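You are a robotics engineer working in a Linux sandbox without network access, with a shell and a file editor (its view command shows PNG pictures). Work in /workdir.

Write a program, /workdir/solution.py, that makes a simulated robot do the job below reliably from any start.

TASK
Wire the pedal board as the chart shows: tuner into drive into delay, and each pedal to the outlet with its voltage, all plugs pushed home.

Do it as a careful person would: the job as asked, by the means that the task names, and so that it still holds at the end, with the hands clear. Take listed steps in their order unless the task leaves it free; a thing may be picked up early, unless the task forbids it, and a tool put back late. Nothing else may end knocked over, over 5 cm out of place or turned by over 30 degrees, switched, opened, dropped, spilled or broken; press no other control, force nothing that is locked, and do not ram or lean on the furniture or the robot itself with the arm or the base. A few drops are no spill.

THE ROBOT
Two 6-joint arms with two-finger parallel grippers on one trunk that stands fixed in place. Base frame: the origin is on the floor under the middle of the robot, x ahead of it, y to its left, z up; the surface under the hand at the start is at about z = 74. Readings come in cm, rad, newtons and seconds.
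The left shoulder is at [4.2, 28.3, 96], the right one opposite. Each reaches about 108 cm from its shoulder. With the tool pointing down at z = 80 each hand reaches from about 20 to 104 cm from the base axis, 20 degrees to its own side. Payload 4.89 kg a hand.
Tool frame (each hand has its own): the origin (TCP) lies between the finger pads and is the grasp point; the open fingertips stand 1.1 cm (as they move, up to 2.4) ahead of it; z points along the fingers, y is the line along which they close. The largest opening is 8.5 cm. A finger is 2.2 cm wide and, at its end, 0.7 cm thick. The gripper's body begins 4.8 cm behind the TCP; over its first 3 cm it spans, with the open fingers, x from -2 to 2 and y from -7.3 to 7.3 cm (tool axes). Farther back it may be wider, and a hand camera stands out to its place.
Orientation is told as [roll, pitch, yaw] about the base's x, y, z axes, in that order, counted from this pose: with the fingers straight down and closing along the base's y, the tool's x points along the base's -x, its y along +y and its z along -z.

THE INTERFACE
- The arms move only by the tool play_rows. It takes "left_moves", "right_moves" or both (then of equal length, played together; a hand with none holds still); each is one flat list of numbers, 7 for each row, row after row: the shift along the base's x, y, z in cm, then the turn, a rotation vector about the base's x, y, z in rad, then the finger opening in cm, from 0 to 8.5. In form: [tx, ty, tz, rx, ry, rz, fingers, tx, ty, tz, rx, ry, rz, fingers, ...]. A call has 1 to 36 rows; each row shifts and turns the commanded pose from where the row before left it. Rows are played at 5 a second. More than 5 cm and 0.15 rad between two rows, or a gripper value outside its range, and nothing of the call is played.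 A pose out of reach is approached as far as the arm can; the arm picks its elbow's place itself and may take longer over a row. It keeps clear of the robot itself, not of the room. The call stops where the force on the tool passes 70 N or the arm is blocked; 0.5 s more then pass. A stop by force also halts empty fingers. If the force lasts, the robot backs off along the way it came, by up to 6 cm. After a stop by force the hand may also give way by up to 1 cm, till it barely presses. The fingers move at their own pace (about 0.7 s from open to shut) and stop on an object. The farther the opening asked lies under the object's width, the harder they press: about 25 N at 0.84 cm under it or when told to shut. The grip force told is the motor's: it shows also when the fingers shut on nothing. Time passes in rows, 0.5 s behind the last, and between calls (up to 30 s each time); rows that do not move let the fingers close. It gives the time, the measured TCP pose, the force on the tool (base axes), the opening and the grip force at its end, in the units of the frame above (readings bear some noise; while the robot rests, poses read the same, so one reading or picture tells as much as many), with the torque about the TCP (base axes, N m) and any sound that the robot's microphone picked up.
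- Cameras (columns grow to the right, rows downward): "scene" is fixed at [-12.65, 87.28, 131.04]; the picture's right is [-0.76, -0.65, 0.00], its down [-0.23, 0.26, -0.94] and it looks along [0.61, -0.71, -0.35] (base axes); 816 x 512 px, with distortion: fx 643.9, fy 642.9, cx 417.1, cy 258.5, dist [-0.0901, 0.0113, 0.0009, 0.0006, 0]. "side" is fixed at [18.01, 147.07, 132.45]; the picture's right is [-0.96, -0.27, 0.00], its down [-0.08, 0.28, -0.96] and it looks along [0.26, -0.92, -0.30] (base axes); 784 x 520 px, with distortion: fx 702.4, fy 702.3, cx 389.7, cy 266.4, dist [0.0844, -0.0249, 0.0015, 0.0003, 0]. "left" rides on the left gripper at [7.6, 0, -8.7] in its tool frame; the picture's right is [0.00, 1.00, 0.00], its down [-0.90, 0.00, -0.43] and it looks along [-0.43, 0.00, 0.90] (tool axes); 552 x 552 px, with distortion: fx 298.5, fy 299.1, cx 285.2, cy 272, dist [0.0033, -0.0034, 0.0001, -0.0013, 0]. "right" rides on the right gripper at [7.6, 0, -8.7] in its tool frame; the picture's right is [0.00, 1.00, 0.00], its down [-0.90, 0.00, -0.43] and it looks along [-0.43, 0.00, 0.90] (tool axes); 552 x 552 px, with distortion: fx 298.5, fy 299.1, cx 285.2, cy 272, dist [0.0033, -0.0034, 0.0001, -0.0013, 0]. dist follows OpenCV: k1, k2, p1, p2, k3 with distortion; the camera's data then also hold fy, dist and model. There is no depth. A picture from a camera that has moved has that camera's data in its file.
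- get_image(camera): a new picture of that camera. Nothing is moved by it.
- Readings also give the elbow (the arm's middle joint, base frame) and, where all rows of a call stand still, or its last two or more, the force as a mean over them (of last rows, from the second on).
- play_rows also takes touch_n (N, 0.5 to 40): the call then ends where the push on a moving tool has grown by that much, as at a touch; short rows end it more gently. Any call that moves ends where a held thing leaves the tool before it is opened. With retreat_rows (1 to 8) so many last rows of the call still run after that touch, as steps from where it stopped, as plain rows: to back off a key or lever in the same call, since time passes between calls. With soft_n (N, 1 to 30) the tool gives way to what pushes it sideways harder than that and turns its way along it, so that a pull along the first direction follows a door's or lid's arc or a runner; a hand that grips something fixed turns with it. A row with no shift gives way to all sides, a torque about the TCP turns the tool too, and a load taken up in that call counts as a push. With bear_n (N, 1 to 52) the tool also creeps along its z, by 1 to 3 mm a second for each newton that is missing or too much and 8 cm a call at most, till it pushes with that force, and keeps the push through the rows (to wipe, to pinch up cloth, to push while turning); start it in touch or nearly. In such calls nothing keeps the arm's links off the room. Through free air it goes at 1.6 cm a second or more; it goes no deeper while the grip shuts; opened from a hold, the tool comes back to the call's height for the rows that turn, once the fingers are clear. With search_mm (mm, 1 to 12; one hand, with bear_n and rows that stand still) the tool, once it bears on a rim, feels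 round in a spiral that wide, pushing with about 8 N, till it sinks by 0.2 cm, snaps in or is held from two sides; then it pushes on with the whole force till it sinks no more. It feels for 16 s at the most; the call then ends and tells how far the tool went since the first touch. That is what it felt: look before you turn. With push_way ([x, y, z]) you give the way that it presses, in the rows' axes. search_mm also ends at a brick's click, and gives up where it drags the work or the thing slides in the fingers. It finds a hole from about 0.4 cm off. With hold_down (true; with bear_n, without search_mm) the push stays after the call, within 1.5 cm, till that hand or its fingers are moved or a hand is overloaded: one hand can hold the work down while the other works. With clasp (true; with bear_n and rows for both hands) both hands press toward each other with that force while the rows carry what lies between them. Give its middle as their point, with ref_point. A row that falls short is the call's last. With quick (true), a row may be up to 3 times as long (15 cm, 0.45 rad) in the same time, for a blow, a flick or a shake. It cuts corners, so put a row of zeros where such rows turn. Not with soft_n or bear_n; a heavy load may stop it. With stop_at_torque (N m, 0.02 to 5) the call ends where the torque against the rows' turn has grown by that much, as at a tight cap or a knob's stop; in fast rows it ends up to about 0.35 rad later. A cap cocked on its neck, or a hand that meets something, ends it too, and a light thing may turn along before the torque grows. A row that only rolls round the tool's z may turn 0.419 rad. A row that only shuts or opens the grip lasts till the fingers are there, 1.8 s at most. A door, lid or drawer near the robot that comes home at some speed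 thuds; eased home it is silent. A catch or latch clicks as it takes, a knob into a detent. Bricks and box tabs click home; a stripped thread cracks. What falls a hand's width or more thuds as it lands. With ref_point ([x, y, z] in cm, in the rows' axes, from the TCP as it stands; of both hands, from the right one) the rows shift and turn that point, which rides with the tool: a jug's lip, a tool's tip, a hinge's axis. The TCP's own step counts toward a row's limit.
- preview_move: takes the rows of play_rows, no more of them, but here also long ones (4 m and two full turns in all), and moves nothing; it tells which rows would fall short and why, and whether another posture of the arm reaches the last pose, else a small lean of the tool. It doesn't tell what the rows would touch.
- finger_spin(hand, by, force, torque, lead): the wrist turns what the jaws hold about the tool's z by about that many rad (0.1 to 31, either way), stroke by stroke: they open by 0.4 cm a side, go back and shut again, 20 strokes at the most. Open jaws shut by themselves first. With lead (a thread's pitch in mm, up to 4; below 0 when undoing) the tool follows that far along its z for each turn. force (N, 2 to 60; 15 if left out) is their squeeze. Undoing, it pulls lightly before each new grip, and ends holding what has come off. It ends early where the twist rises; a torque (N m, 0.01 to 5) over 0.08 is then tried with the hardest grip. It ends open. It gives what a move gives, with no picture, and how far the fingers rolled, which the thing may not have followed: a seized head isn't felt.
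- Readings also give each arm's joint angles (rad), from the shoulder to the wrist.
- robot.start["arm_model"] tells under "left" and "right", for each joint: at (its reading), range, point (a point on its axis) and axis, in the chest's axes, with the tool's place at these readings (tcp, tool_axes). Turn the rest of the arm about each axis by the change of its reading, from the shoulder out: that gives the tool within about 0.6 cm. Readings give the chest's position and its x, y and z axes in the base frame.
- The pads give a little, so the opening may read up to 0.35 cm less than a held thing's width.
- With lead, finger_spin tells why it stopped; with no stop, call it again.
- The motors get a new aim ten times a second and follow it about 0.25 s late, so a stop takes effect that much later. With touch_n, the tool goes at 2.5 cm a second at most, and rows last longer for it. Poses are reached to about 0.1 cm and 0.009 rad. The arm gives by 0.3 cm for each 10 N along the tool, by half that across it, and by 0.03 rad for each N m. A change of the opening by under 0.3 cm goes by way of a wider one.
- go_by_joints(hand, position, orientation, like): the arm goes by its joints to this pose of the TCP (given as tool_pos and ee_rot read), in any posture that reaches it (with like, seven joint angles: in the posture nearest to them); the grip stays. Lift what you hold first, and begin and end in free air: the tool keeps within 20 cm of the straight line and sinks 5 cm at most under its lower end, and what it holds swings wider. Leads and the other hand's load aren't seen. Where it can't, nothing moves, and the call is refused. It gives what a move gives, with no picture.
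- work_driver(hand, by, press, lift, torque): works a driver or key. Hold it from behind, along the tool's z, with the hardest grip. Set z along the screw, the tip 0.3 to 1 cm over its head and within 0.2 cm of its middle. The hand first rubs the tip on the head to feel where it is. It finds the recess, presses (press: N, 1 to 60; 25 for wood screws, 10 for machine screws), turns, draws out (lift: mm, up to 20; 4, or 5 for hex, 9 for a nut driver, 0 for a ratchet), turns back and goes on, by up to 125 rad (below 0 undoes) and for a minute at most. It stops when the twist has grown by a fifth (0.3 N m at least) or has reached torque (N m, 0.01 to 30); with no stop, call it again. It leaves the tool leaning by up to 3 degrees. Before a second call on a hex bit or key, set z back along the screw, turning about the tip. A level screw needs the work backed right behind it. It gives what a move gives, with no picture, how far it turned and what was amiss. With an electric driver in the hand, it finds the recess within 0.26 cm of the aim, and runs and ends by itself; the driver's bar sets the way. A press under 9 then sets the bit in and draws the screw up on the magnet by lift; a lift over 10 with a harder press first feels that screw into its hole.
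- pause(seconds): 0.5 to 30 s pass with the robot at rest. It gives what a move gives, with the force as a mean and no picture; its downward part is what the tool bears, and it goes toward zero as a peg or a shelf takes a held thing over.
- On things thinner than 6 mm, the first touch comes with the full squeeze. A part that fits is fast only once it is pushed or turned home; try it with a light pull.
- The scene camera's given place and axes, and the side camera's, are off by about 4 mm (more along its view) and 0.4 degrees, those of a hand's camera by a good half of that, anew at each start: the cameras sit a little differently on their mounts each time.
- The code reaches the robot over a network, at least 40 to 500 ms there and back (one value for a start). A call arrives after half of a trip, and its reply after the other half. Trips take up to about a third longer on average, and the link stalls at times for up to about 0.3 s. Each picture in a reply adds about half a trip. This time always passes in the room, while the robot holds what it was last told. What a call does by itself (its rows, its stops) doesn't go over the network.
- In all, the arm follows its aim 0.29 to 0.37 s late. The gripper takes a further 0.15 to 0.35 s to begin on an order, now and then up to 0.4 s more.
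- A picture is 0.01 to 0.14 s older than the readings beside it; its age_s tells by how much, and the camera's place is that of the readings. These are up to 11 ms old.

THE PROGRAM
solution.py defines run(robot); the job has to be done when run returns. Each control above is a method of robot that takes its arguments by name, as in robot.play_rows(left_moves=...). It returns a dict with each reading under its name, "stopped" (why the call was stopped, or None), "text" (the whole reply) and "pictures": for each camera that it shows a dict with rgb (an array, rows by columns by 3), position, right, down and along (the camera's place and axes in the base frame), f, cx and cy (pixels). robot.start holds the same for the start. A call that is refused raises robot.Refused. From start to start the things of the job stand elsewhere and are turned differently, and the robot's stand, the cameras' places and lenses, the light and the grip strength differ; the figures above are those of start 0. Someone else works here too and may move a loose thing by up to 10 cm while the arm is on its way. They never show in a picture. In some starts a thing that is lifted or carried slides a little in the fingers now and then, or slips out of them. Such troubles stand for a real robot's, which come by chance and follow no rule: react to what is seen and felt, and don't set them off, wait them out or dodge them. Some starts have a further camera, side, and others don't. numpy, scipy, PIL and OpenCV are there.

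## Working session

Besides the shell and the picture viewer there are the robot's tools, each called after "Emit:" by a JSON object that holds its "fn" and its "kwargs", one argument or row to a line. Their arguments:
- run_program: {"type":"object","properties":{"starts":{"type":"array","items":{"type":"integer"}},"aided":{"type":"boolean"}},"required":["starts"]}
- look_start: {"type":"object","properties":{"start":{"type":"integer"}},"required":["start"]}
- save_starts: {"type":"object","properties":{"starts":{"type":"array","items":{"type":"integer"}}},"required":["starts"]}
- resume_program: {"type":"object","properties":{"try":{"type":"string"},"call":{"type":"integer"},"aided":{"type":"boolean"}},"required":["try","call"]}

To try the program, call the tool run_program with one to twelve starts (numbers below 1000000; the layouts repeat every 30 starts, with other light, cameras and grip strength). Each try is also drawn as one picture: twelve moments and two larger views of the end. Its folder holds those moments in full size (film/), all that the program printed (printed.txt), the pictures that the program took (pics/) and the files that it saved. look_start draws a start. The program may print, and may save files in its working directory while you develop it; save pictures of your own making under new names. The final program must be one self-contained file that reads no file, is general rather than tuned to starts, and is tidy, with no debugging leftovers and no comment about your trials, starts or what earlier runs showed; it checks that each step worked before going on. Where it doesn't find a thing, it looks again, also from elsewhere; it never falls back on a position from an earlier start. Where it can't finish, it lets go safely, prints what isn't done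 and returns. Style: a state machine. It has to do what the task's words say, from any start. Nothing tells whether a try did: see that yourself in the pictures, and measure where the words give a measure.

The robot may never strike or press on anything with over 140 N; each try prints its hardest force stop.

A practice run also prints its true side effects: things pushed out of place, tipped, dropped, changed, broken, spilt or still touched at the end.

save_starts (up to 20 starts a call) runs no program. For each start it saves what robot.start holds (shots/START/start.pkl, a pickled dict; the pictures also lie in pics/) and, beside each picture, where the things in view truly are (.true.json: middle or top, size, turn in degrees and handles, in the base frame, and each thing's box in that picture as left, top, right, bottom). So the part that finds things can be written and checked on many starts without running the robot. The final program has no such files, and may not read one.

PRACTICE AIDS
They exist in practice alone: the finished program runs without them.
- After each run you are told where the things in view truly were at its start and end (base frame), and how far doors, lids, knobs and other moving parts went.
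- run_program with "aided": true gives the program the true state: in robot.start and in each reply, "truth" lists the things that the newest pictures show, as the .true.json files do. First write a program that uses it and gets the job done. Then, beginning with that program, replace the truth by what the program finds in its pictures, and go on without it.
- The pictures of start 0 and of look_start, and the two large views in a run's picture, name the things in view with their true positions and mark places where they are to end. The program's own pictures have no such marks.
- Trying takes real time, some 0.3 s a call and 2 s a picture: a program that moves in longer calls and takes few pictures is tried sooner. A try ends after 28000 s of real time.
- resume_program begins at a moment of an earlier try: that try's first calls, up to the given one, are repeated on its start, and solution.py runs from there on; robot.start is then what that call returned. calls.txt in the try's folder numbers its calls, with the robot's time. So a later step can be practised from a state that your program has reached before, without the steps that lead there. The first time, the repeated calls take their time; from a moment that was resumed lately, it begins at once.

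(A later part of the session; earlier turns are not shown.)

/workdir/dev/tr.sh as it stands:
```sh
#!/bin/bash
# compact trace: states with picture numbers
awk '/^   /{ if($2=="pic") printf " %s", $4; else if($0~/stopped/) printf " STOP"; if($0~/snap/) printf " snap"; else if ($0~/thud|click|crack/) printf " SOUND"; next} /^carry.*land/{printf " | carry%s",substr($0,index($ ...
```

Emit:
{"fn": "run_program", "kwargs": {
  "starts": [26,51,52,53,58,55,100,98]
}}

```text
start 26: the program ran to its end; ended at 608 s after 198 calls; force stops 0; side effects: none; picture: runs/017_start26/film.png
truly, at the start (base frame, cm): red patch lead middle [51.6, 17.7, 74.4]; jack plug middle [63.2, 23.2, 74.7], turned -86.0 degrees; jack plug middle [63.8, 13.6, 74.7], turned -86.0 degrees; blue patch lead middle [46.7, -1.2, 74.1]; jack plug middle [59.1, 1.8, 74.7], turned -98.0 degrees; jack plug middle [57.8, -7.6, 74.7], turned -98.0 degrees; power lead middle [52.2, 22.7, 74.2]; power plug middle [63.0, 27.7, 74.6], turned -90.0 degrees; power plug middle [63.1, 18.1, 74.6], turned -90.0 degrees; power lead middle [57.7, 0.8, 74.3]; power plug middle [67.1, 3.6, 74.6], turned -80.0 degrees; power plug middle [68.8, -5.9, 74.6], turned -80.0 degrees; power lead middle [60.1, -24.9, 74.2]; power plug middle [71.5, -21.6, 74.6], turned -98.0 degrees; power plug middle [70.2, -31.1, 74.6], turned -98.0 degrees
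truly, at the end (base frame, cm): red patch lead middle [64.0, 14.9, 75.8]; jack plug middle [75.7, 18.0, 77.4], turned -90.0 degrees; jack plug middle [75.7, 11.8, 77.4], turned -90.0 degrees; blue patch lead middle [64.9, -4.3, 75.7]; jack plug middle [75.7, 5.8, 77.4], turned -90.0 degrees; jack plug middle [75.7, -13.8, 77.4], turned -90.0 degrees; power lead middle [65.5, 10.4, 76.3]; power plug middle [75.1, -1.0, 77.4], turned -90.0 degrees; power plug middle [75.1, 21.0, 77.4], turned 90.0 degrees; power lead middle [65.5, -0.5, 75.4]; power plug middle [75.1, -7.0, 77.4], turned 90.0 degrees; power plug middle [75.1, 8.8, 77.4], turned -90.0 degrees; power lead middle [64.5, -10.1, 75.7]; power plug middle [75.1, -4.0, 77.4], turned -90.0 degrees; power plug middle [75.1, -16.8, 77.4], turned -90.0 degrees
All ten plugs are home.
608.3 {'pluck': 1, 'set_down': 1, 'lay_out': 3}

start 51: the program ran to its end; ended at 621 s after 223 calls; force stops 0; side effects: none; picture: runs/017_start51/film.png
truly, at the start (base frame, cm): red patch lead middle [59.5, 7.0, 74.3]; jack plug middle [69.2, 15.3, 74.7], turned -71.0 degrees; jack plug middle [72.3, 6.2, 74.7], turned -71.0 degrees; blue patch lead middle [53.2, -13.0, 74.3]; jack plug middle [62.1, -3.8, 74.7], turned -66.0 degrees; jack plug middle [66.2, -13.2, 74.7], turned -70.0 degrees; power lead middle [64.5, 26.4, 74.2]; power plug middle [71.5, 36.0, 74.6], turned -60.0 degrees; power plug middle [76.3, 27.7, 74.6], turned -60.0 degrees; power lead middle [64.0, -7.0, 74.2]; power plug middle [73.3, 0.4, 74.6], turned -75.0 degrees; power plug middle [75.8, -8.9, 74.6], turned -75.0 degrees; power lead middle [64.3, -32.7, 74.2]; power plug middle [76.1, -31.3, 74.6], turned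 -107.0 degrees; power plug middle [73.3, -40.5, 74.6], turned -107.0 degrees
truly, at the end (base frame, cm): red patch lead middle [69.0, 9.7, 75.7]; jack plug middle [80.7, 13.0, 77.4], turned -90.0 degrees; jack plug middle [80.7, 6.8, 77.4], turned -90.0 degrees; blue patch lead middle [69.9, -9.2, 75.7]; jack plug middle [80.7, 0.8, 77.4], turned -90.0 degrees; jack plug middle [80.7, -18.8, 77.4], turned -90.0 degrees; power lead middle [70.4, 4.8, 76.4]; power plug middle [80.1, 16.0, 77.4], turned -90.0 degrees; power plug middle [80.1, -6.0, 77.3], turned -90.0 degrees; power lead middle [69.7, -4.7, 75.9]; power plug middle [80.1, -12.0, 77.4], turned 90.0 degrees; power plug middle [80.1, 3.8, 77.4], turned -90.0 degrees; power lead middle [69.5, -15.2, 75.6]; power plug middle [80.1, -9.0, 77.4], turned -90.0 degrees; power plug middle [80.1, -21.8, 77.4], turned -90.0 degrees
All ten plugs are home.
621.0 {'pluck': 2, 'set_down': 2, 'put_back': 1, 'uncover': 1, 'tow': 1, 'lay_out': 3}

start 52: the program ran to its end; ended at 603 s after 199 calls; force stops 0; side effects: none; picture: runs/017_start52/film.png
truly, at the start (base frame, cm): red patch lead middle [54.5, 17.7, 74.3]; jack plug middle [67.0, 20.2, 74.7], turned -101.0 degrees; jack plug middle [65.2, 10.8, 74.7], turned -101.0 degrees; blue patch lead middle [58.2, -8.8, 74.4]; jack plug middle [67.2, 1.3, 74.7], turned -71.0 degrees; jack plug middle [70.2, -7.8, 74.7], turned -71.0 degrees; power lead middle [52.7, 33.0, 74.2]; power plug middle [63.8, 37.2, 74.6], turned -93.0 degrees; power plug middle [63.3, 27.6, 74.6], turned -93.0 degrees; power lead middle [54.2, 2.1, 74.2]; power plug middle [65.0, 6.9, 74.6], turned -90.0 degrees; power plug middle [65.0, -2.7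, 74.6], turned -90.0 degrees; power lead middle [45.0, -18.5, 73.6]; power plug middle [54.9, -12.2, 74.6], turned -81.0 degrees; power plug middle [56.4, -21.5, 74.6], turned -81.0 degrees
truly, at the end (base frame, cm): red patch lead middle [64.0, 14.9, 75.7]; jack plug middle [75.7, 18.0, 77.4], turned -90.0 degrees; jack plug middle [75.7, 11.8, 77.4], turned -90.0 degrees; blue patch lead middle [64.9, -4.8, 75.9]; jack plug middle [75.7, 5.8, 77.4], turned -90.0 degrees; jack plug middle [75.7, -13.8, 77.4], turned -90.0 degrees; power lead middle [65.4, 9.7, 76.4]; power plug middle [75.1, 21.0, 77.4], turned -90.0 degrees; power plug middle [75.1, -1.0, 77.4], turned -90.0 degrees; power lead middle [64.7, 1.5, 76.0]; power plug middle [75.1, -7.0, 77.4], turned -90.0 degrees; power plug middle [75.1, 8.8, 77.4], turned 90.0 degrees; power lead middle [64.5, -10.8, 76.3]; power plug middle [75.1, -16.8, 77.4], turned 90.0 degrees; power plug middle [75.1, -4.0, 77.4], turned -90.0 degrees
All ten plugs are home.
602.7 {'uncover': 1, 'tow': 1, 'lay_out': 3}

start 53: the program ran to its end; ended at 729 s after 249 calls; force stops 0; side effects: none; picture: runs/017_start53/film.png
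truly, at the start (base frame, cm): red patch lead middle [55.8, 5.1, 74.4]; jack plug middle [66.6, 11.8, 74.7], turned -80.0 degrees; jack plug middle [68.3, 2.4, 74.7], turned -80.0 degrees; blue patch lead middle [53.5, -16.3, 74.3]; jack plug middle [63.7, -8.5, 74.7], turned -74.0 degrees; jack plug middle [66.2, -17.8, 74.7], turned -74.0 degrees; power lead middle [63.3, 9.5, 74.2]; power plug middle [72.6, 16.9, 74.6], turned -75.0 degrees; power plug middle [75.1, 7.6, 74.6], turned -75.0 degrees; power lead middle [64.8, -12.2, 74.2]; power plug middle [74.5, -6.1, 74.6], turned -78.0 degrees; power plug middle [76.6, -15.4, 74.6], turned -78.0 degrees; power lead middle [62.1, -31.7, 74.2]; power plug middle [71.8, -24.8, 74.6], turned -79.0 degrees; power plug middle [73.7, -34.2, 74.6], turned -79.0 degrees
truly, at the end (base frame, cm): red patch lead middle [69.0, 4.8, 75.8]; jack plug middle [80.7, 8.0, 77.4], turned -90.0 degrees; jack plug middle [80.7, 1.8, 77.4], turned -90.0 degrees; blue patch lead middle [69.9, -14.2, 75.6]; jack plug middle [80.7, -4.2, 77.4], turned -90.0 degrees; jack plug middle [80.7, -23.8, 77.4], turned -90.0 degrees; power lead middle [70.6, -0.3, 75.5]; power plug middle [80.1, 11.0, 77.4], turned -90.0 degrees; power plug middle [80.1, -11.0, 77.4], turned -90.0 degrees; power lead middle [76.5, -9.3, 75.9]; power plug middle [80.1, -17.0, 77.4], turned -90.0 degrees; power plug middle [80.1, -1.2, 77.4], turned -90.0 degrees; power lead middle [69.6, -21.1, 76.4]; power plug middle [80.1, -26.8, 77.4], turned 90.0 degrees; power plug middle [80.1, -14.0, 77.4], turned -90.0 degrees
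All ten plugs are home.
728.5 {'pluck': 3, 'set_down': 3, 'put_back': 1, 'uncover': 2, 'tow': 1, 'lay_out': 3}

start 58: the program ran to its end; ended at 733 s after 243 calls; force stops 0; side effects: none; picture: runs/017_start58/film.png
truly, at the start (base frame, cm): red patch lead middle [48.7, 11.4, 74.4]; jack plug middle [61.2, 14.0, 74.7], turned -99.0 degrees; jack plug middle [59.6, 4.7, 74.7], turned -100.0 degrees; blue patch lead middle [48.8, -10.1, 74.3]; jack plug middle [60.6, -5.1, 74.7], turned -89.0 degrees; jack plug middle [60.8, -14.6, 74.7], turned -89.0 degrees; power lead middle [56.0, 20.0, 74.2]; power plug middle [64.0, 28.7, 74.6], turned -67.0 degrees; power plug middle [67.8, 19.9, 74.6], turned -67.0 degrees; power lead middle [60.7, 5.0, 74.2]; power plug middle [72.2, 7.7, 74.6], turned -101.0 degrees; power plug middle [70.5, -1.7, 74.6], turned -101.0 degrees; power lead middle [57.3, -23.2, 74.2]; power plug middle [68.1, -18.4, 74.6], turned -90.0 degrees; power plug middle [68.1, -28.0, 74.6], turned -90.0 degrees
truly, at the end (base frame, cm): red patch lead middle [64.0, 14.8, 75.8]; jack plug middle [75.7, 18.0, 77.4], turned -90.0 degrees; jack plug middle [75.7, 11.8, 77.4], turned -90.0 degrees; blue patch lead middle [64.9, -3.9, 75.7]; jack plug middle [75.7, 5.8, 77.4], turned -90.0 degrees; jack plug middle [75.7, -13.8, 77.4], turned -90.0 degrees; power lead middle [65.8, 11.0, 76.7]; power plug middle [75.1, -1.0, 77.4], turned -90.0 degrees; power plug middle [75.1, 21.0, 77.4], turned 90.0 degrees; power lead middle [64.7, 0.1, 76.3]; power plug middle [75.1, -7.0, 77.4], turned 90.0 degrees; power plug middle [75.1, 8.8, 77.4], turned -91.0 degrees; power lead middle [64.5, -10.1, 75.7]; power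 plug middle [75.1, -4.0, 77.4], turned -90.0 degrees; power plug middle [75.1, -16.8, 77.4], turned -90.0 degrees
All ten plugs are home.
732.4 {'pluck': 2, 'set_down': 2, 'uncover': 1, 'tow': 1, 'lay_out': 3, 'verify': 2, 'press': 1}

start 55: the program ran to its end; ended at 590 s after 198 calls; force stops 0; side effects: none; picture: runs/017_start55/film.png
truly, at the start (base frame, cm): red patch lead middle [48.1, 6.0, 74.3]; jack plug middle [59.6, 11.5, 74.7], turned -86.0 degrees; jack plug middle [60.3, 2.0, 74.7], turned -86.0 degrees; blue patch lead middle [53.9, -16.9, 74.4]; jack plug middle [63.4, -8.5, 74.7], turned -71.0 degrees; jack plug middle [66.7, -17.5, 74.7], turned -70.0 degrees; power lead middle [56.7, 26.6, 74.2]; power plug middle [68.2, 29.4, 74.6], turned -100.0 degrees; power plug middle [66.5, 19.9, 74.6], turned -100.0 degrees; power lead middle [59.9, -7.2, 74.2]; power plug middle [68.1, 1.4, 74.6], turned -67.0 degrees; power plug middle [71.8, -7.4, 74.6], turned -67.0 degrees; power lead middle [57.7, -34.6, 74.2]; power plug middle [68.0, -28.6, 74.6], turned -84.0 degrees; power plug middle [69.0, -38.2, 74.6], turned -84.0 degrees
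truly, at the end (base frame, cm): red patch lead middle [64.0, 14.9, 75.7]; jack plug middle [75.7, 18.0, 77.4], turned -90.0 degrees; jack plug middle [75.7, 11.8, 77.4], turned -90.0 degrees; blue patch lead middle [64.9, -3.9, 75.7]; jack plug middle [75.7, 5.8, 77.4], turned -90.0 degrees; jack plug middle [75.7, -13.8, 77.4], turned -90.0 degrees; power lead middle [65.5, 10.6, 76.5]; power plug middle [75.1, -1.0, 77.4], turned -90.0 degrees; power plug middle [75.1, 21.0, 77.4], turned 90.0 degrees; power lead middle [64.7, 1.0, 75.5]; power plug middle [75.1, 8.8, 77.4], turned -90.0 degrees; power plug middle [75.1, -7.0, 77.4], turned -89.0 degrees; power lead middle [64.5, -10.1, 75.7]; power plug middle [75.1, -4.0, 77.4], turned -90.0 degrees; power plug middle [75.1, -16.8, 77.4], turned -90.0 degrees
All ten plugs are home.
589.5 {'pluck': 1, 'set_down': 1, 'lay_out': 3}

start 100: the program ran to its end; ended at 1144 s after 498 calls; force stops 0; side effects: none; picture: runs/017_start100/film.png
truly, at the start (base frame, cm): red patch lead middle [46.9, 12.0, 74.4]; jack plug middle [56.6, 21.0, 74.7], turned -68.0 degrees; jack plug middle [59.5, 11.2, 74.7], turned -69.0 degrees; blue patch lead middle [41.8, -0.7, 74.1]; jack plug middle [54.3, 1.9, 74.7], turned -100.0 degrees; jack plug middle [52.7, -7.4, 74.7], turned -100.0 degrees; power lead middle [56.3, 23.7, 74.2]; power plug middle [67.3, 28.3, 74.6], turned -91.0 degrees; power plug middle [67.1, 18.7, 74.6], turned -91.0 degrees; power lead middle [52.5, 4.4, 74.2]; power plug middle [64.2, 6.1, 74.6], turned -105.0 degrees; power plug middle [61.7, -3.1, 74.6], turned -105.0 degrees; power lead middle [54.1, -13.3, 74.2]; power plug middle [66.5, -13.6, 74.6], turned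 -121.0 degrees; power plug middle [61.5, -21.8, 74.6], turned -121.0 degrees
truly, at the end (base frame, cm): red patch lead middle [59.1, 13.6, 76.6]; jack plug middle [70.7, 18.0, 77.4], turned -90.0 degrees; jack plug middle [70.7, 11.8, 77.4], turned -90.0 degrees; blue patch lead middle [59.9, -3.7, 75.7]; jack plug middle [70.7, 5.8, 77.4], turned -90.0 degrees; jack plug middle [70.7, -13.8, 77.4], turned -90.0 degrees; power lead middle [61.8, 12.3, 78.0]; power plug middle [70.1, -1.0, 77.4], turned -90.0 degrees; power plug middle [70.1, 21.0, 77.4], turned 90.0 degrees; power lead middle [59.8, 0.5, 75.5]; power plug middle [70.1, 8.8, 77.4], turned -90.0 degrees; power plug middle [70.1, -7.0, 77.3], turned -91.0 degrees; power lead middle [59.8, -12.3, 76.4]; power plug middle [70.1, -16.8, 77.4], turned 90.0 degrees; power plug middle [70.1, -4.0, 77.4], turned -90.0 degrees
All ten plugs are home.
1144.1 {'verify': 12, 'press': 6, 'pluck': 1, 'set_down': 2, 'lay_out': 3, 'tow': 5, 'uncover': 3, 'put_back': 2}

start 98: the program ran to its end; ended at 621 s after 188 calls; force stops 0; side effects: none; picture: runs/017_start98/film.png
truly, at the start (base frame, cm): red patch lead middle [48.0, 16.8, 74.3]; jack plug middle [59.5, 21.4, 74.7], turned -85.0 degrees; jack plug middle [60.3, 11.9, 74.7], turned -85.0 degrees; blue patch lead middle [45.5, -6.0, 74.3]; jack plug middle [58.0, -8.1, 74.7], turned -122.0 degrees; jack plug middle [53.0, -16.3, 74.7], turned -122.0 degrees; power lead middle [34.8, 23.2, 73.5]; power plug middle [44.9, 29.2, 74.6], turned -83.0 degrees; power plug middle [46.1, 19.9, 74.6], turned -82.0 degrees; power lead middle [49.1, 5.9, 74.2]; power plug middle [60.8, 8.2, 74.6], turned -103.0 degrees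; power plug middle [58.6, -1.2, 74.6], turned -103.0 degrees; power lead middle [47.6, -31.8, 74.2]; power plug middle [57.4, -25.2, 74.6], turned -80.0 degrees; power plug middle [59.2, -34.6, 74.6], turned -80.0 degrees
truly, at the end (base frame, cm): red patch lead middle [54.0, 16.3, 75.9]; jack plug middle [65.7, 18.0, 77.4], turned -90.0 degrees; jack plug middle [65.7, 11.8, 77.4], turned -90.0 degrees; blue patch lead middle [54.9, -3.9, 75.7]; jack plug middle [65.7, 5.8, 77.4], turned -90.0 degrees; jack plug middle [65.7, -13.8, 77.4], turned -90.0 degrees; power lead middle [55.5, 10.6, 76.7]; power plug middle [65.1, -1.0, 77.4], turned -90.0 degrees; power plug middle [65.1, 21.0, 77.4], turned 90.0 degrees; power lead middle [54.8, 0.1, 76.2]; power plug middle [65.1, -7.0, 77.4], turned 90.0 degrees; power plug middle [65.1, 8.8, 77.4], turned -90.0 degrees; power lead middle [54.5, -10.1, 75.7]; power plug middle [65.1, -4.0, 77.4], turned -90.0 degrees; power plug middle [65.1, -16.8, 77.4], turned -90.0 degrees
All ten plugs are home.
620.5 {'lay_out': 3}
```

```bash
cd /workdir && dev/tr.sh 017_start100 | cut -c1-420; for s in 51 53; do grep -B7 -A7 "^put_back" runs/017_start$s/trace.txt | cut -c1-190; done; for s in 26 51 52 53 58 55 98; do dev/tr.sh 017_start$s | grep -A1 "land" | sed -E 's/.*carry( land \[[^]]*\]).*## (.*)/\1 \2/; s/^choose.*inspect (.*) sure ([0-9.]*) #[0-9]+ \| ([a-z]*).*/      -> \1 \2 \3/' | paste - - ; done
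```

```text
 | find_board t=0  #1 #2 | find_sockets t=1.5  #3 | measure_sockets t=4.4  #4 #5 #6 #7 #8 #9 #10 #11
choose t=31.2  #12 | inspect  drive in red [60.4 11.5] yaw 0.35 sc 0.93 sure 1.0 #13 | grasp | carry #14 | insert drop 1.73 snap | release | ## drive in: home
choose t=67.0  #15 | inspect  tuner out red [57.5 22.8] yaw 0.63 sc 0.89 sure 4.8 #16 | grasp | carry #17 | insert seat [-0.31 -0.13  0.01] drop 1.77 | release | verify t=113.0 tuner out red [57.5 22.7] yaw 0.60 sc 0.95 sure 4.8 #18 #19 | press t=116.1 tuner out red [71.2 18. ] yaw 0.00 sc 0.95 sure 4.8 | release | verify t=134.8 tuner out red [71.2 18. ] yaw 0.00 sc 0.95 sure 4.8 #20 #21 | ## tuner out: home
choose t=137.8  #22 | inspect  drive out blue [55.1 1.7] yaw -0.17 sc 0.96 sure 1.0 #23 | grasp | carry #24 | insert drop 1.72 snap | release | ## drive out: home
choose t=172.0  #25 | inspect  delay in blue [53.5 -7.7] yaw -0.18 sc 0.98 sure 4.9 #26 | pluck | set_down STOP
choose t=205.9  #27 | inspect  delay in blue [ 60.3 -15.8] yaw -0.66 sc 0.90 sure 4.9 #28 | grasp | carry #29 | insert drop 1.74 snap | release | ## delay in: home
choose t=237.4  #30 | inspect  supply 18V black [63.1 -3.5] yaw -0.27 sc 1.04 sure 1.0 #31 | grasp | lay_out | carry land [47.5 11. ] #32 | insert seat [-0.16  0.03  0.03] drop 1.86 snap | release | ## supply 18V: home
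choose t=331.3  #33 #34 #35 #36 | inspect  drive 18V black [46.9 8.2] yaw 1.34 sc 1.03 sure 0.9 #37 | grasp | carry | set_down
choose t=386.9  #38 | inspect  drive 18V black [62.4 8.2] yaw 0.29 sc 1.05 sure 1.3 #39 | grasp | carry #40 | insert drop 1.93 snap | release | ## drive 18V: home
choose t=420.6  #41 | inspect  delay 12V black [ 62.8 -22.5] yaw -0.54 sc 1.03 sure 1.0 #42 | grasp | lay_out | carry land [ 62.5 -35. ] #43 | insert drop 1.87 snap | release | ## supply 12V: home
choose t=507.8  #44 | inspect  delay 12V black [ 61.3 -35.5] yaw -1.15 sc 1.02 sure 3.8 #45 | grasp | carry #46 | insert drop 1.93 snap | release | ## delay 12V: home
choose t=545.2  #47 | inspect  tuner 9V black [68.9 28.2] yaw 0.02 sc 0.99 sure 1.0 #48 | grasp | lay_out | carry land [62.5 32. ] #49 | insert drop 2.01 snap | release | ## supply 9V: home
choose t=626.4  #50 | inspect  tuner 9V black [59.6 29.4] yaw 1.13 sc 1.03 sure 4.8 #51 | grasp | carry #52 | insert drop 1.86 snap | release | ## tuner 9V: home
choose t=659.2  | check t=659.2  #53 #54 #55 #56 #57 | verify t=673.7 tuner out red [71.5 18. ] yaw 0.00 sc 0.00 sure 1.0 #58 #59 | press t=677.6 tuner out red [71.5 18. ] yaw 0.00 sc 0.00 sure 1.0 | release | verify t=689.1 tuner out red [71.5 18. ] yaw 0.00 sc 0.00 sure 1.0 #60 #61
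choose t=692.4  #62 #63 #64 #65 | tow #66
choose t=728.3  #67 | inspect  tuner out red [66.2 12.7] yaw -0.56 sc 0.73 sure 3.0 #68 | uncover | tow #69
choose t=758.8  #70 | inspect  tuner out red [65.7 13.5] yaw -0.51 sc 0.74 sure 3.0 #71 | tow #72
choose t=786.4  #73 | inspect  tuner out red [66.4 14.5] yaw -0.45 sc 0.73 sure 3.0 #74 | uncover | tow #75
choose t=812.4  #76 | inspect  tuner out red [66.2 14.7] yaw -0.48 sc 0.76 sure 3.1 #77 | grasp | carry STOP | put_back
choose t=835.4  #78 | inspect  tuner out red [67.4 13.1] yaw -0.74 sc 0.69 sure 2.9 #79 | grasp | carry STOP | put_back STOP
choose t=859.1  #80 | inspect  tuner out red [67.9 12.4] yaw -0.77 sc 0.70 sure 2.9 #81 | grasp STOP
choose t=875.7  #82 | inspect  tuner out red [67.9 12.5] yaw -0.76 sc 0.70 sure 2.9 #83 | tow #84 STOP
choose t=902.7  #85 | inspect  tuner out red [63.9 18.7] yaw -0.24 sc 0.85 sure 4.5 #86 | uncover #87
choose t=929.2  | check t=929.2  #88 #89 #90 #91 #92 | verify t=941.0 tuner 9V black [71.5 21. ] yaw 0.00 sc 0.00 sure 1.0 #93 #94 | press t=944.1 tuner 9V black [71.5 21. ] yaw 0.00 sc 0.00 sure 1.0 | release | verify t=955.5 tuner 9V black [71.5 21. ] yaw 0.00 sc 0.00 sure 1.0 #95 #96
choose t=958.8  #97 | inspect  tuner out red [64.1 18.4] yaw -0.30 sc 0.77 sure 3.1 #98 | grasp | carry #99 | insert seat [-0.16 -0.04  0.01] drop 1.82 snap | release | ## tuner out: home
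choose t=992.1  #100 | inspect  tuner 9V black [53.6 22.2] yaw 1.10 sc 1.03 sure 4.7 #101 | grasp | carry #102 | insert drop 1.87 snap | release | ## tuner 9V: home
choose t=1027.7  | check t=1027.7  #103 #104 #105 #106 | verify t=1039.0 drive in red [71.5 11.8] yaw 0.00 sc 0.00 sure 1.0 #107 | press t=1041.6 drive in red [71.5 11.8] yaw 0.00 sc 0.00 sure 1.0 STOP | release | verify t=1059.3 drive in red [71.5 11.8] yaw 0.00 sc 0.00 sure 1.0 #108 | ## drive in: home
choose t=1061.1  | check t=1061.1  #109 #110 #111 #112 | verify t=1072.7 supply 18V black [71.5 -7. ] yaw 0.00 sc 0.00 sure 1.0 #113 | press t=1075.2 supply 18V black [71.4 -7. ] yaw 0.00 sc 0.00 sure 1.0 | release | verify t=1092.7 supply 18V black [71.4 -7. ] yaw 0.00 sc 0.00 sure 1.0 #114 | ## supply 18V: home
choose t=1094.5  | check t=1094.5  #115 #116 #117 #118 | verify t=1104.8 supply 9V black [71.5 -1. ] yaw 0.00 sc 0.00 sure 1.0 #119 | press t=1107.7 supply 9V black [71.4 -1. ] yaw 0.00 sc 0.00 sure 1.0 | release | verify t=1126.5 supply 9V black [71.4 -1. ] yaw 0.00 sc 0.00 sure 1.0 #120 | ## supply 9V: home
choose t=1128.3  | check t=1128.3  #121 #122 #123 #124 | finish t=1140.5  | ## All ten plugs are home.
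   55 pic right #19 
pluck t=105.6 delay in blue [ 67.  -12.9] yaw 0.35 sc 0.94 sure 1.0
   56 r [65.25, -13.63, 82.84] 0.35 F[0.11, -0.22, -0.26] w2.16  
   57 r [65.28, -13.6, 76.95] 0.35 F[0.14, -0.03, -0.28] w2.16  
   58 r [65.38, -13.6, 76.9] 0.35 F[-0.8, 0.0, -0.5] w1.39  
set_down t=114.6 delay in blue [ 67.  -12.9] yaw 0.35 sc 0.94 sure 1.0
   59 r [65.4, -13.47, 82.12] 0.35 F[0.0, 0.6, -0.5] w0.0  stopped in row 4 (right hand): the held thing left the tool; the commanded pose is now the measured one
put_back t=118.5 delay in blue [ 67.  -12.9] yaw 0.35 sc 0.94 sure 1.0
   60 r [65.4, -13.47, 82.12] 0.35 F[0.3, -0.4, -0.2] w0.0  
   61 r [65.4, -13.48, 82.17] 0.35 F[0.4, 0.2, 0.6] w2.5  
   62 r [65.46, -13.57, 84.02] 0.35 F[0.1, 0.6, -0.2] w2.5  
choose t=122.3 
   63 r [66.47, -8.87, 101.79] 0.00 F[0.5, 0.6, -0.5] w8.52  
   64 pic right #20 
inspect t=124.3 delay in blue [ 67.2 -12.8] yaw 0.39 sc 0.97 sure 1.0
   70 pic right #23 
pluck t=148.6 delay in blue [ 67.1 -17.5] yaw 0.27 sc 0.97 sure 1.0
   71 r [65.15, -17.97, 83.11] 0.27 F[0.03, -0.06, -0.25] w2.18  
   72 r [65.19, -18.1, 76.74] 0.27 F[0.31, 0.16, -0.07] w2.18  
   73 r [65.18, -18.09, 76.73] 0.27 F[-0.4, 1.0, 0.8] w1.39  
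set_down t=157.8 delay in blue [ 67.1 -17.5] yaw 0.27 sc 0.97 sure 1.0
   74 r [65.2, -18.24, 82.01] 0.27 F[0.4, 0.5, 0.3] w0.0  stopped in row 4 (right hand): the held thing left the tool; the commanded pose is now the measured one
put_back t=161.6 delay in blue [ 67.1 -17.5] yaw 0.27 sc 0.97 sure 1.0
   75 r [65.19, -18.24, 82.0] 0.27 F[-0.14, -0.18, -0.15] w0.0  
   76 r [65.19, -18.24, 82.01] 0.27 F[-0.12, 0.02, 0.08] w2.49  
   77 r [65.22, -18.16, 83.97] 0.27 F[-0.2, 0.8, -0.2] w2.49  
choose t=165.4 
   78 r [66.31, -13.82, 102.09] 0.00 F[0.1, 0.1, -0.3] w8.53  
   79 pic right #24 
inspect t=167.3 delay in blue [ 67.3 -18.7] yaw 0.18 sc 0.94 sure 1.0
 land [53.5 -9.2] drive 18V: home	      ->  supply 18V black [50.6 -4.8] yaw -1.81 sc 1.04 3.6 grasp
 land [ 66.5 -34. ] supply 12V: home	      ->  delay 12V black [ 64.1 -27.2] yaw -1.03 sc 1.03 3.7 grasp
 land [67.5 32. ] supply 9V: home	      ->  tuner 9V black [65.8 32.8] yaw 1.21 sc 1.00 4.5 grasp
 land [ 60.5 -15.2] drive 18V: home	      ->  supply 18V black [ 56.7 -15.1] yaw -1.48 sc 1.04 3.7 grasp
 land [ 70.5 -39. ] supply 12V: home	      ->  delay 12V black [ 68.4 -36.4] yaw -1.22 sc 1.03 3.7 grasp
 land [72.4 27. ] supply 9V: home	      ->  tuner 9V black [70.1 23.3] yaw 1.13 sc 1.04 4.6 grasp
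 land [52.5 15. ] supply 18V: home	      ->  drive 18V black [49.6 13.8] yaw 1.59 sc 1.05 3.9 grasp
 land [ 66.5 -35. ] supply 12V: home	      ->  delay 12V black [ 63.2 -33.5] yaw -1.28 sc 1.04 3.8 grasp
 land [66.5 32. ] supply 9V: home	      ->  tuner 9V black [63.7 28.3] yaw 1.12 sc 1.03 4.7 grasp
 land [ 70.5 -34.2] drive 18V: home	      ->  supply 18V black [ 67. -36.2] yaw -1.30 sc 0.98 1.5 uncover
--	 land [ 72.5 -44. ] supply 12V: home
      ->  delay 12V black [ 68.9 -43.8] yaw -1.22 sc 1.03 3.7 grasp	 land [ 59.5 -11. ] tuner 9V: home
      ->  supply 9V black [57.7 -9.4] yaw -1.42 sc 1.04 4.8 grasp	
 land [52.5 -9.2] drive 18V: home	      ->  supply 18V black [48.5 -8.2] yaw -1.66 sc 1.04 3.9 grasp
 land [ 67.5 -35. ] supply 12V: home	      ->  delay 12V black [ 65.4 -30.9] yaw -1.15 sc 1.04 3.7 grasp
 land [67.4 32. ] supply 9V: home	      ->  tuner 9V black [64.4 26.5] yaw 1.06 sc 1.04 4.7 grasp
 land [ 56.5 -16.2] drive 18V: home	      ->  supply 18V black [ 54.3 -13.1] yaw -1.37 sc 1.04 3.9 grasp
 land [ 67.5 -35. ] supply 12V: home	      ->  delay 12V black [ 65.2 -30.9] yaw -1.16 sc 1.03 3.8 grasp
 land [67.5 32. ] supply 9V: home	      ->  tuner 9V black [63.5 29.9] yaw 1.13 sc 1.03 4.8 grasp
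 land [ 46.5 -14.2] drive 18V: home	      ->  supply 18V black [ 43.8 -13.3] yaw -1.36 sc 1.04 3.9 grasp
 land [ 56.6 -34. ] supply 12V: home	      ->  delay 12V black [ 54.4 -29.4] yaw -1.12 sc 1.04 3.8 grasp
 land [54.4 32. ] supply 9V: home	      ->  tuner 9V black [51. 30.2] yaw 1.19 sc 1.04 4.9 grasp
```

```bash
cd /workdir; ls; ls dev dev/parts; wc -l dev/parts/* solution.py; cat dev/build.sh
```

```text
dev
pics
runs
shots
solution.py
start0
dev:
ba0.py
build.sh
e1.py
e2.py
end21.png
final_v1.py
geo.py
lab_a.png
lab_b.png
lib.py
lib0.py
m1.png
m2.png
mont.py
parts
parts_before_tidy
parts_v1
pics.py
resume.py
simcal.py
t1.py
t10.py
t11.py
t12.py
t13.py
t14.py
t15.py
t16.py
t17.py
t18.py
t19.py
t2.py
t20.py
t21.py
t22.py
t3.py
t4.py
t5.py
t6.py
t7.py
t8.py
t9.py
tr.sh
x_aided_old.py
x_dev.py
x_sab.py

dev/parts:
a_base.py
b_leads.py
b_seat.py
c_arms.py
d_job.py
   366 dev/parts/a_base.py
   357 dev/parts/b_leads.py
    61 dev/parts/b_seat.py
   126 dev/parts/c_arms.py
   643 dev/parts/d_job.py
  1592 solution.py
  3145 total
#!/bin/bash
cd /workdir; cat dev/parts/[a-w]_*.py > solution.py; [ "$1" = final ] || cat dev/x_dev.py >> solution.py; [ "$1" = sab ] && cat dev/x_sab.py >> solution.py; python3 -c "import ast;ast.parse(open('solution.py').read())"; wc -l solution.py
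```

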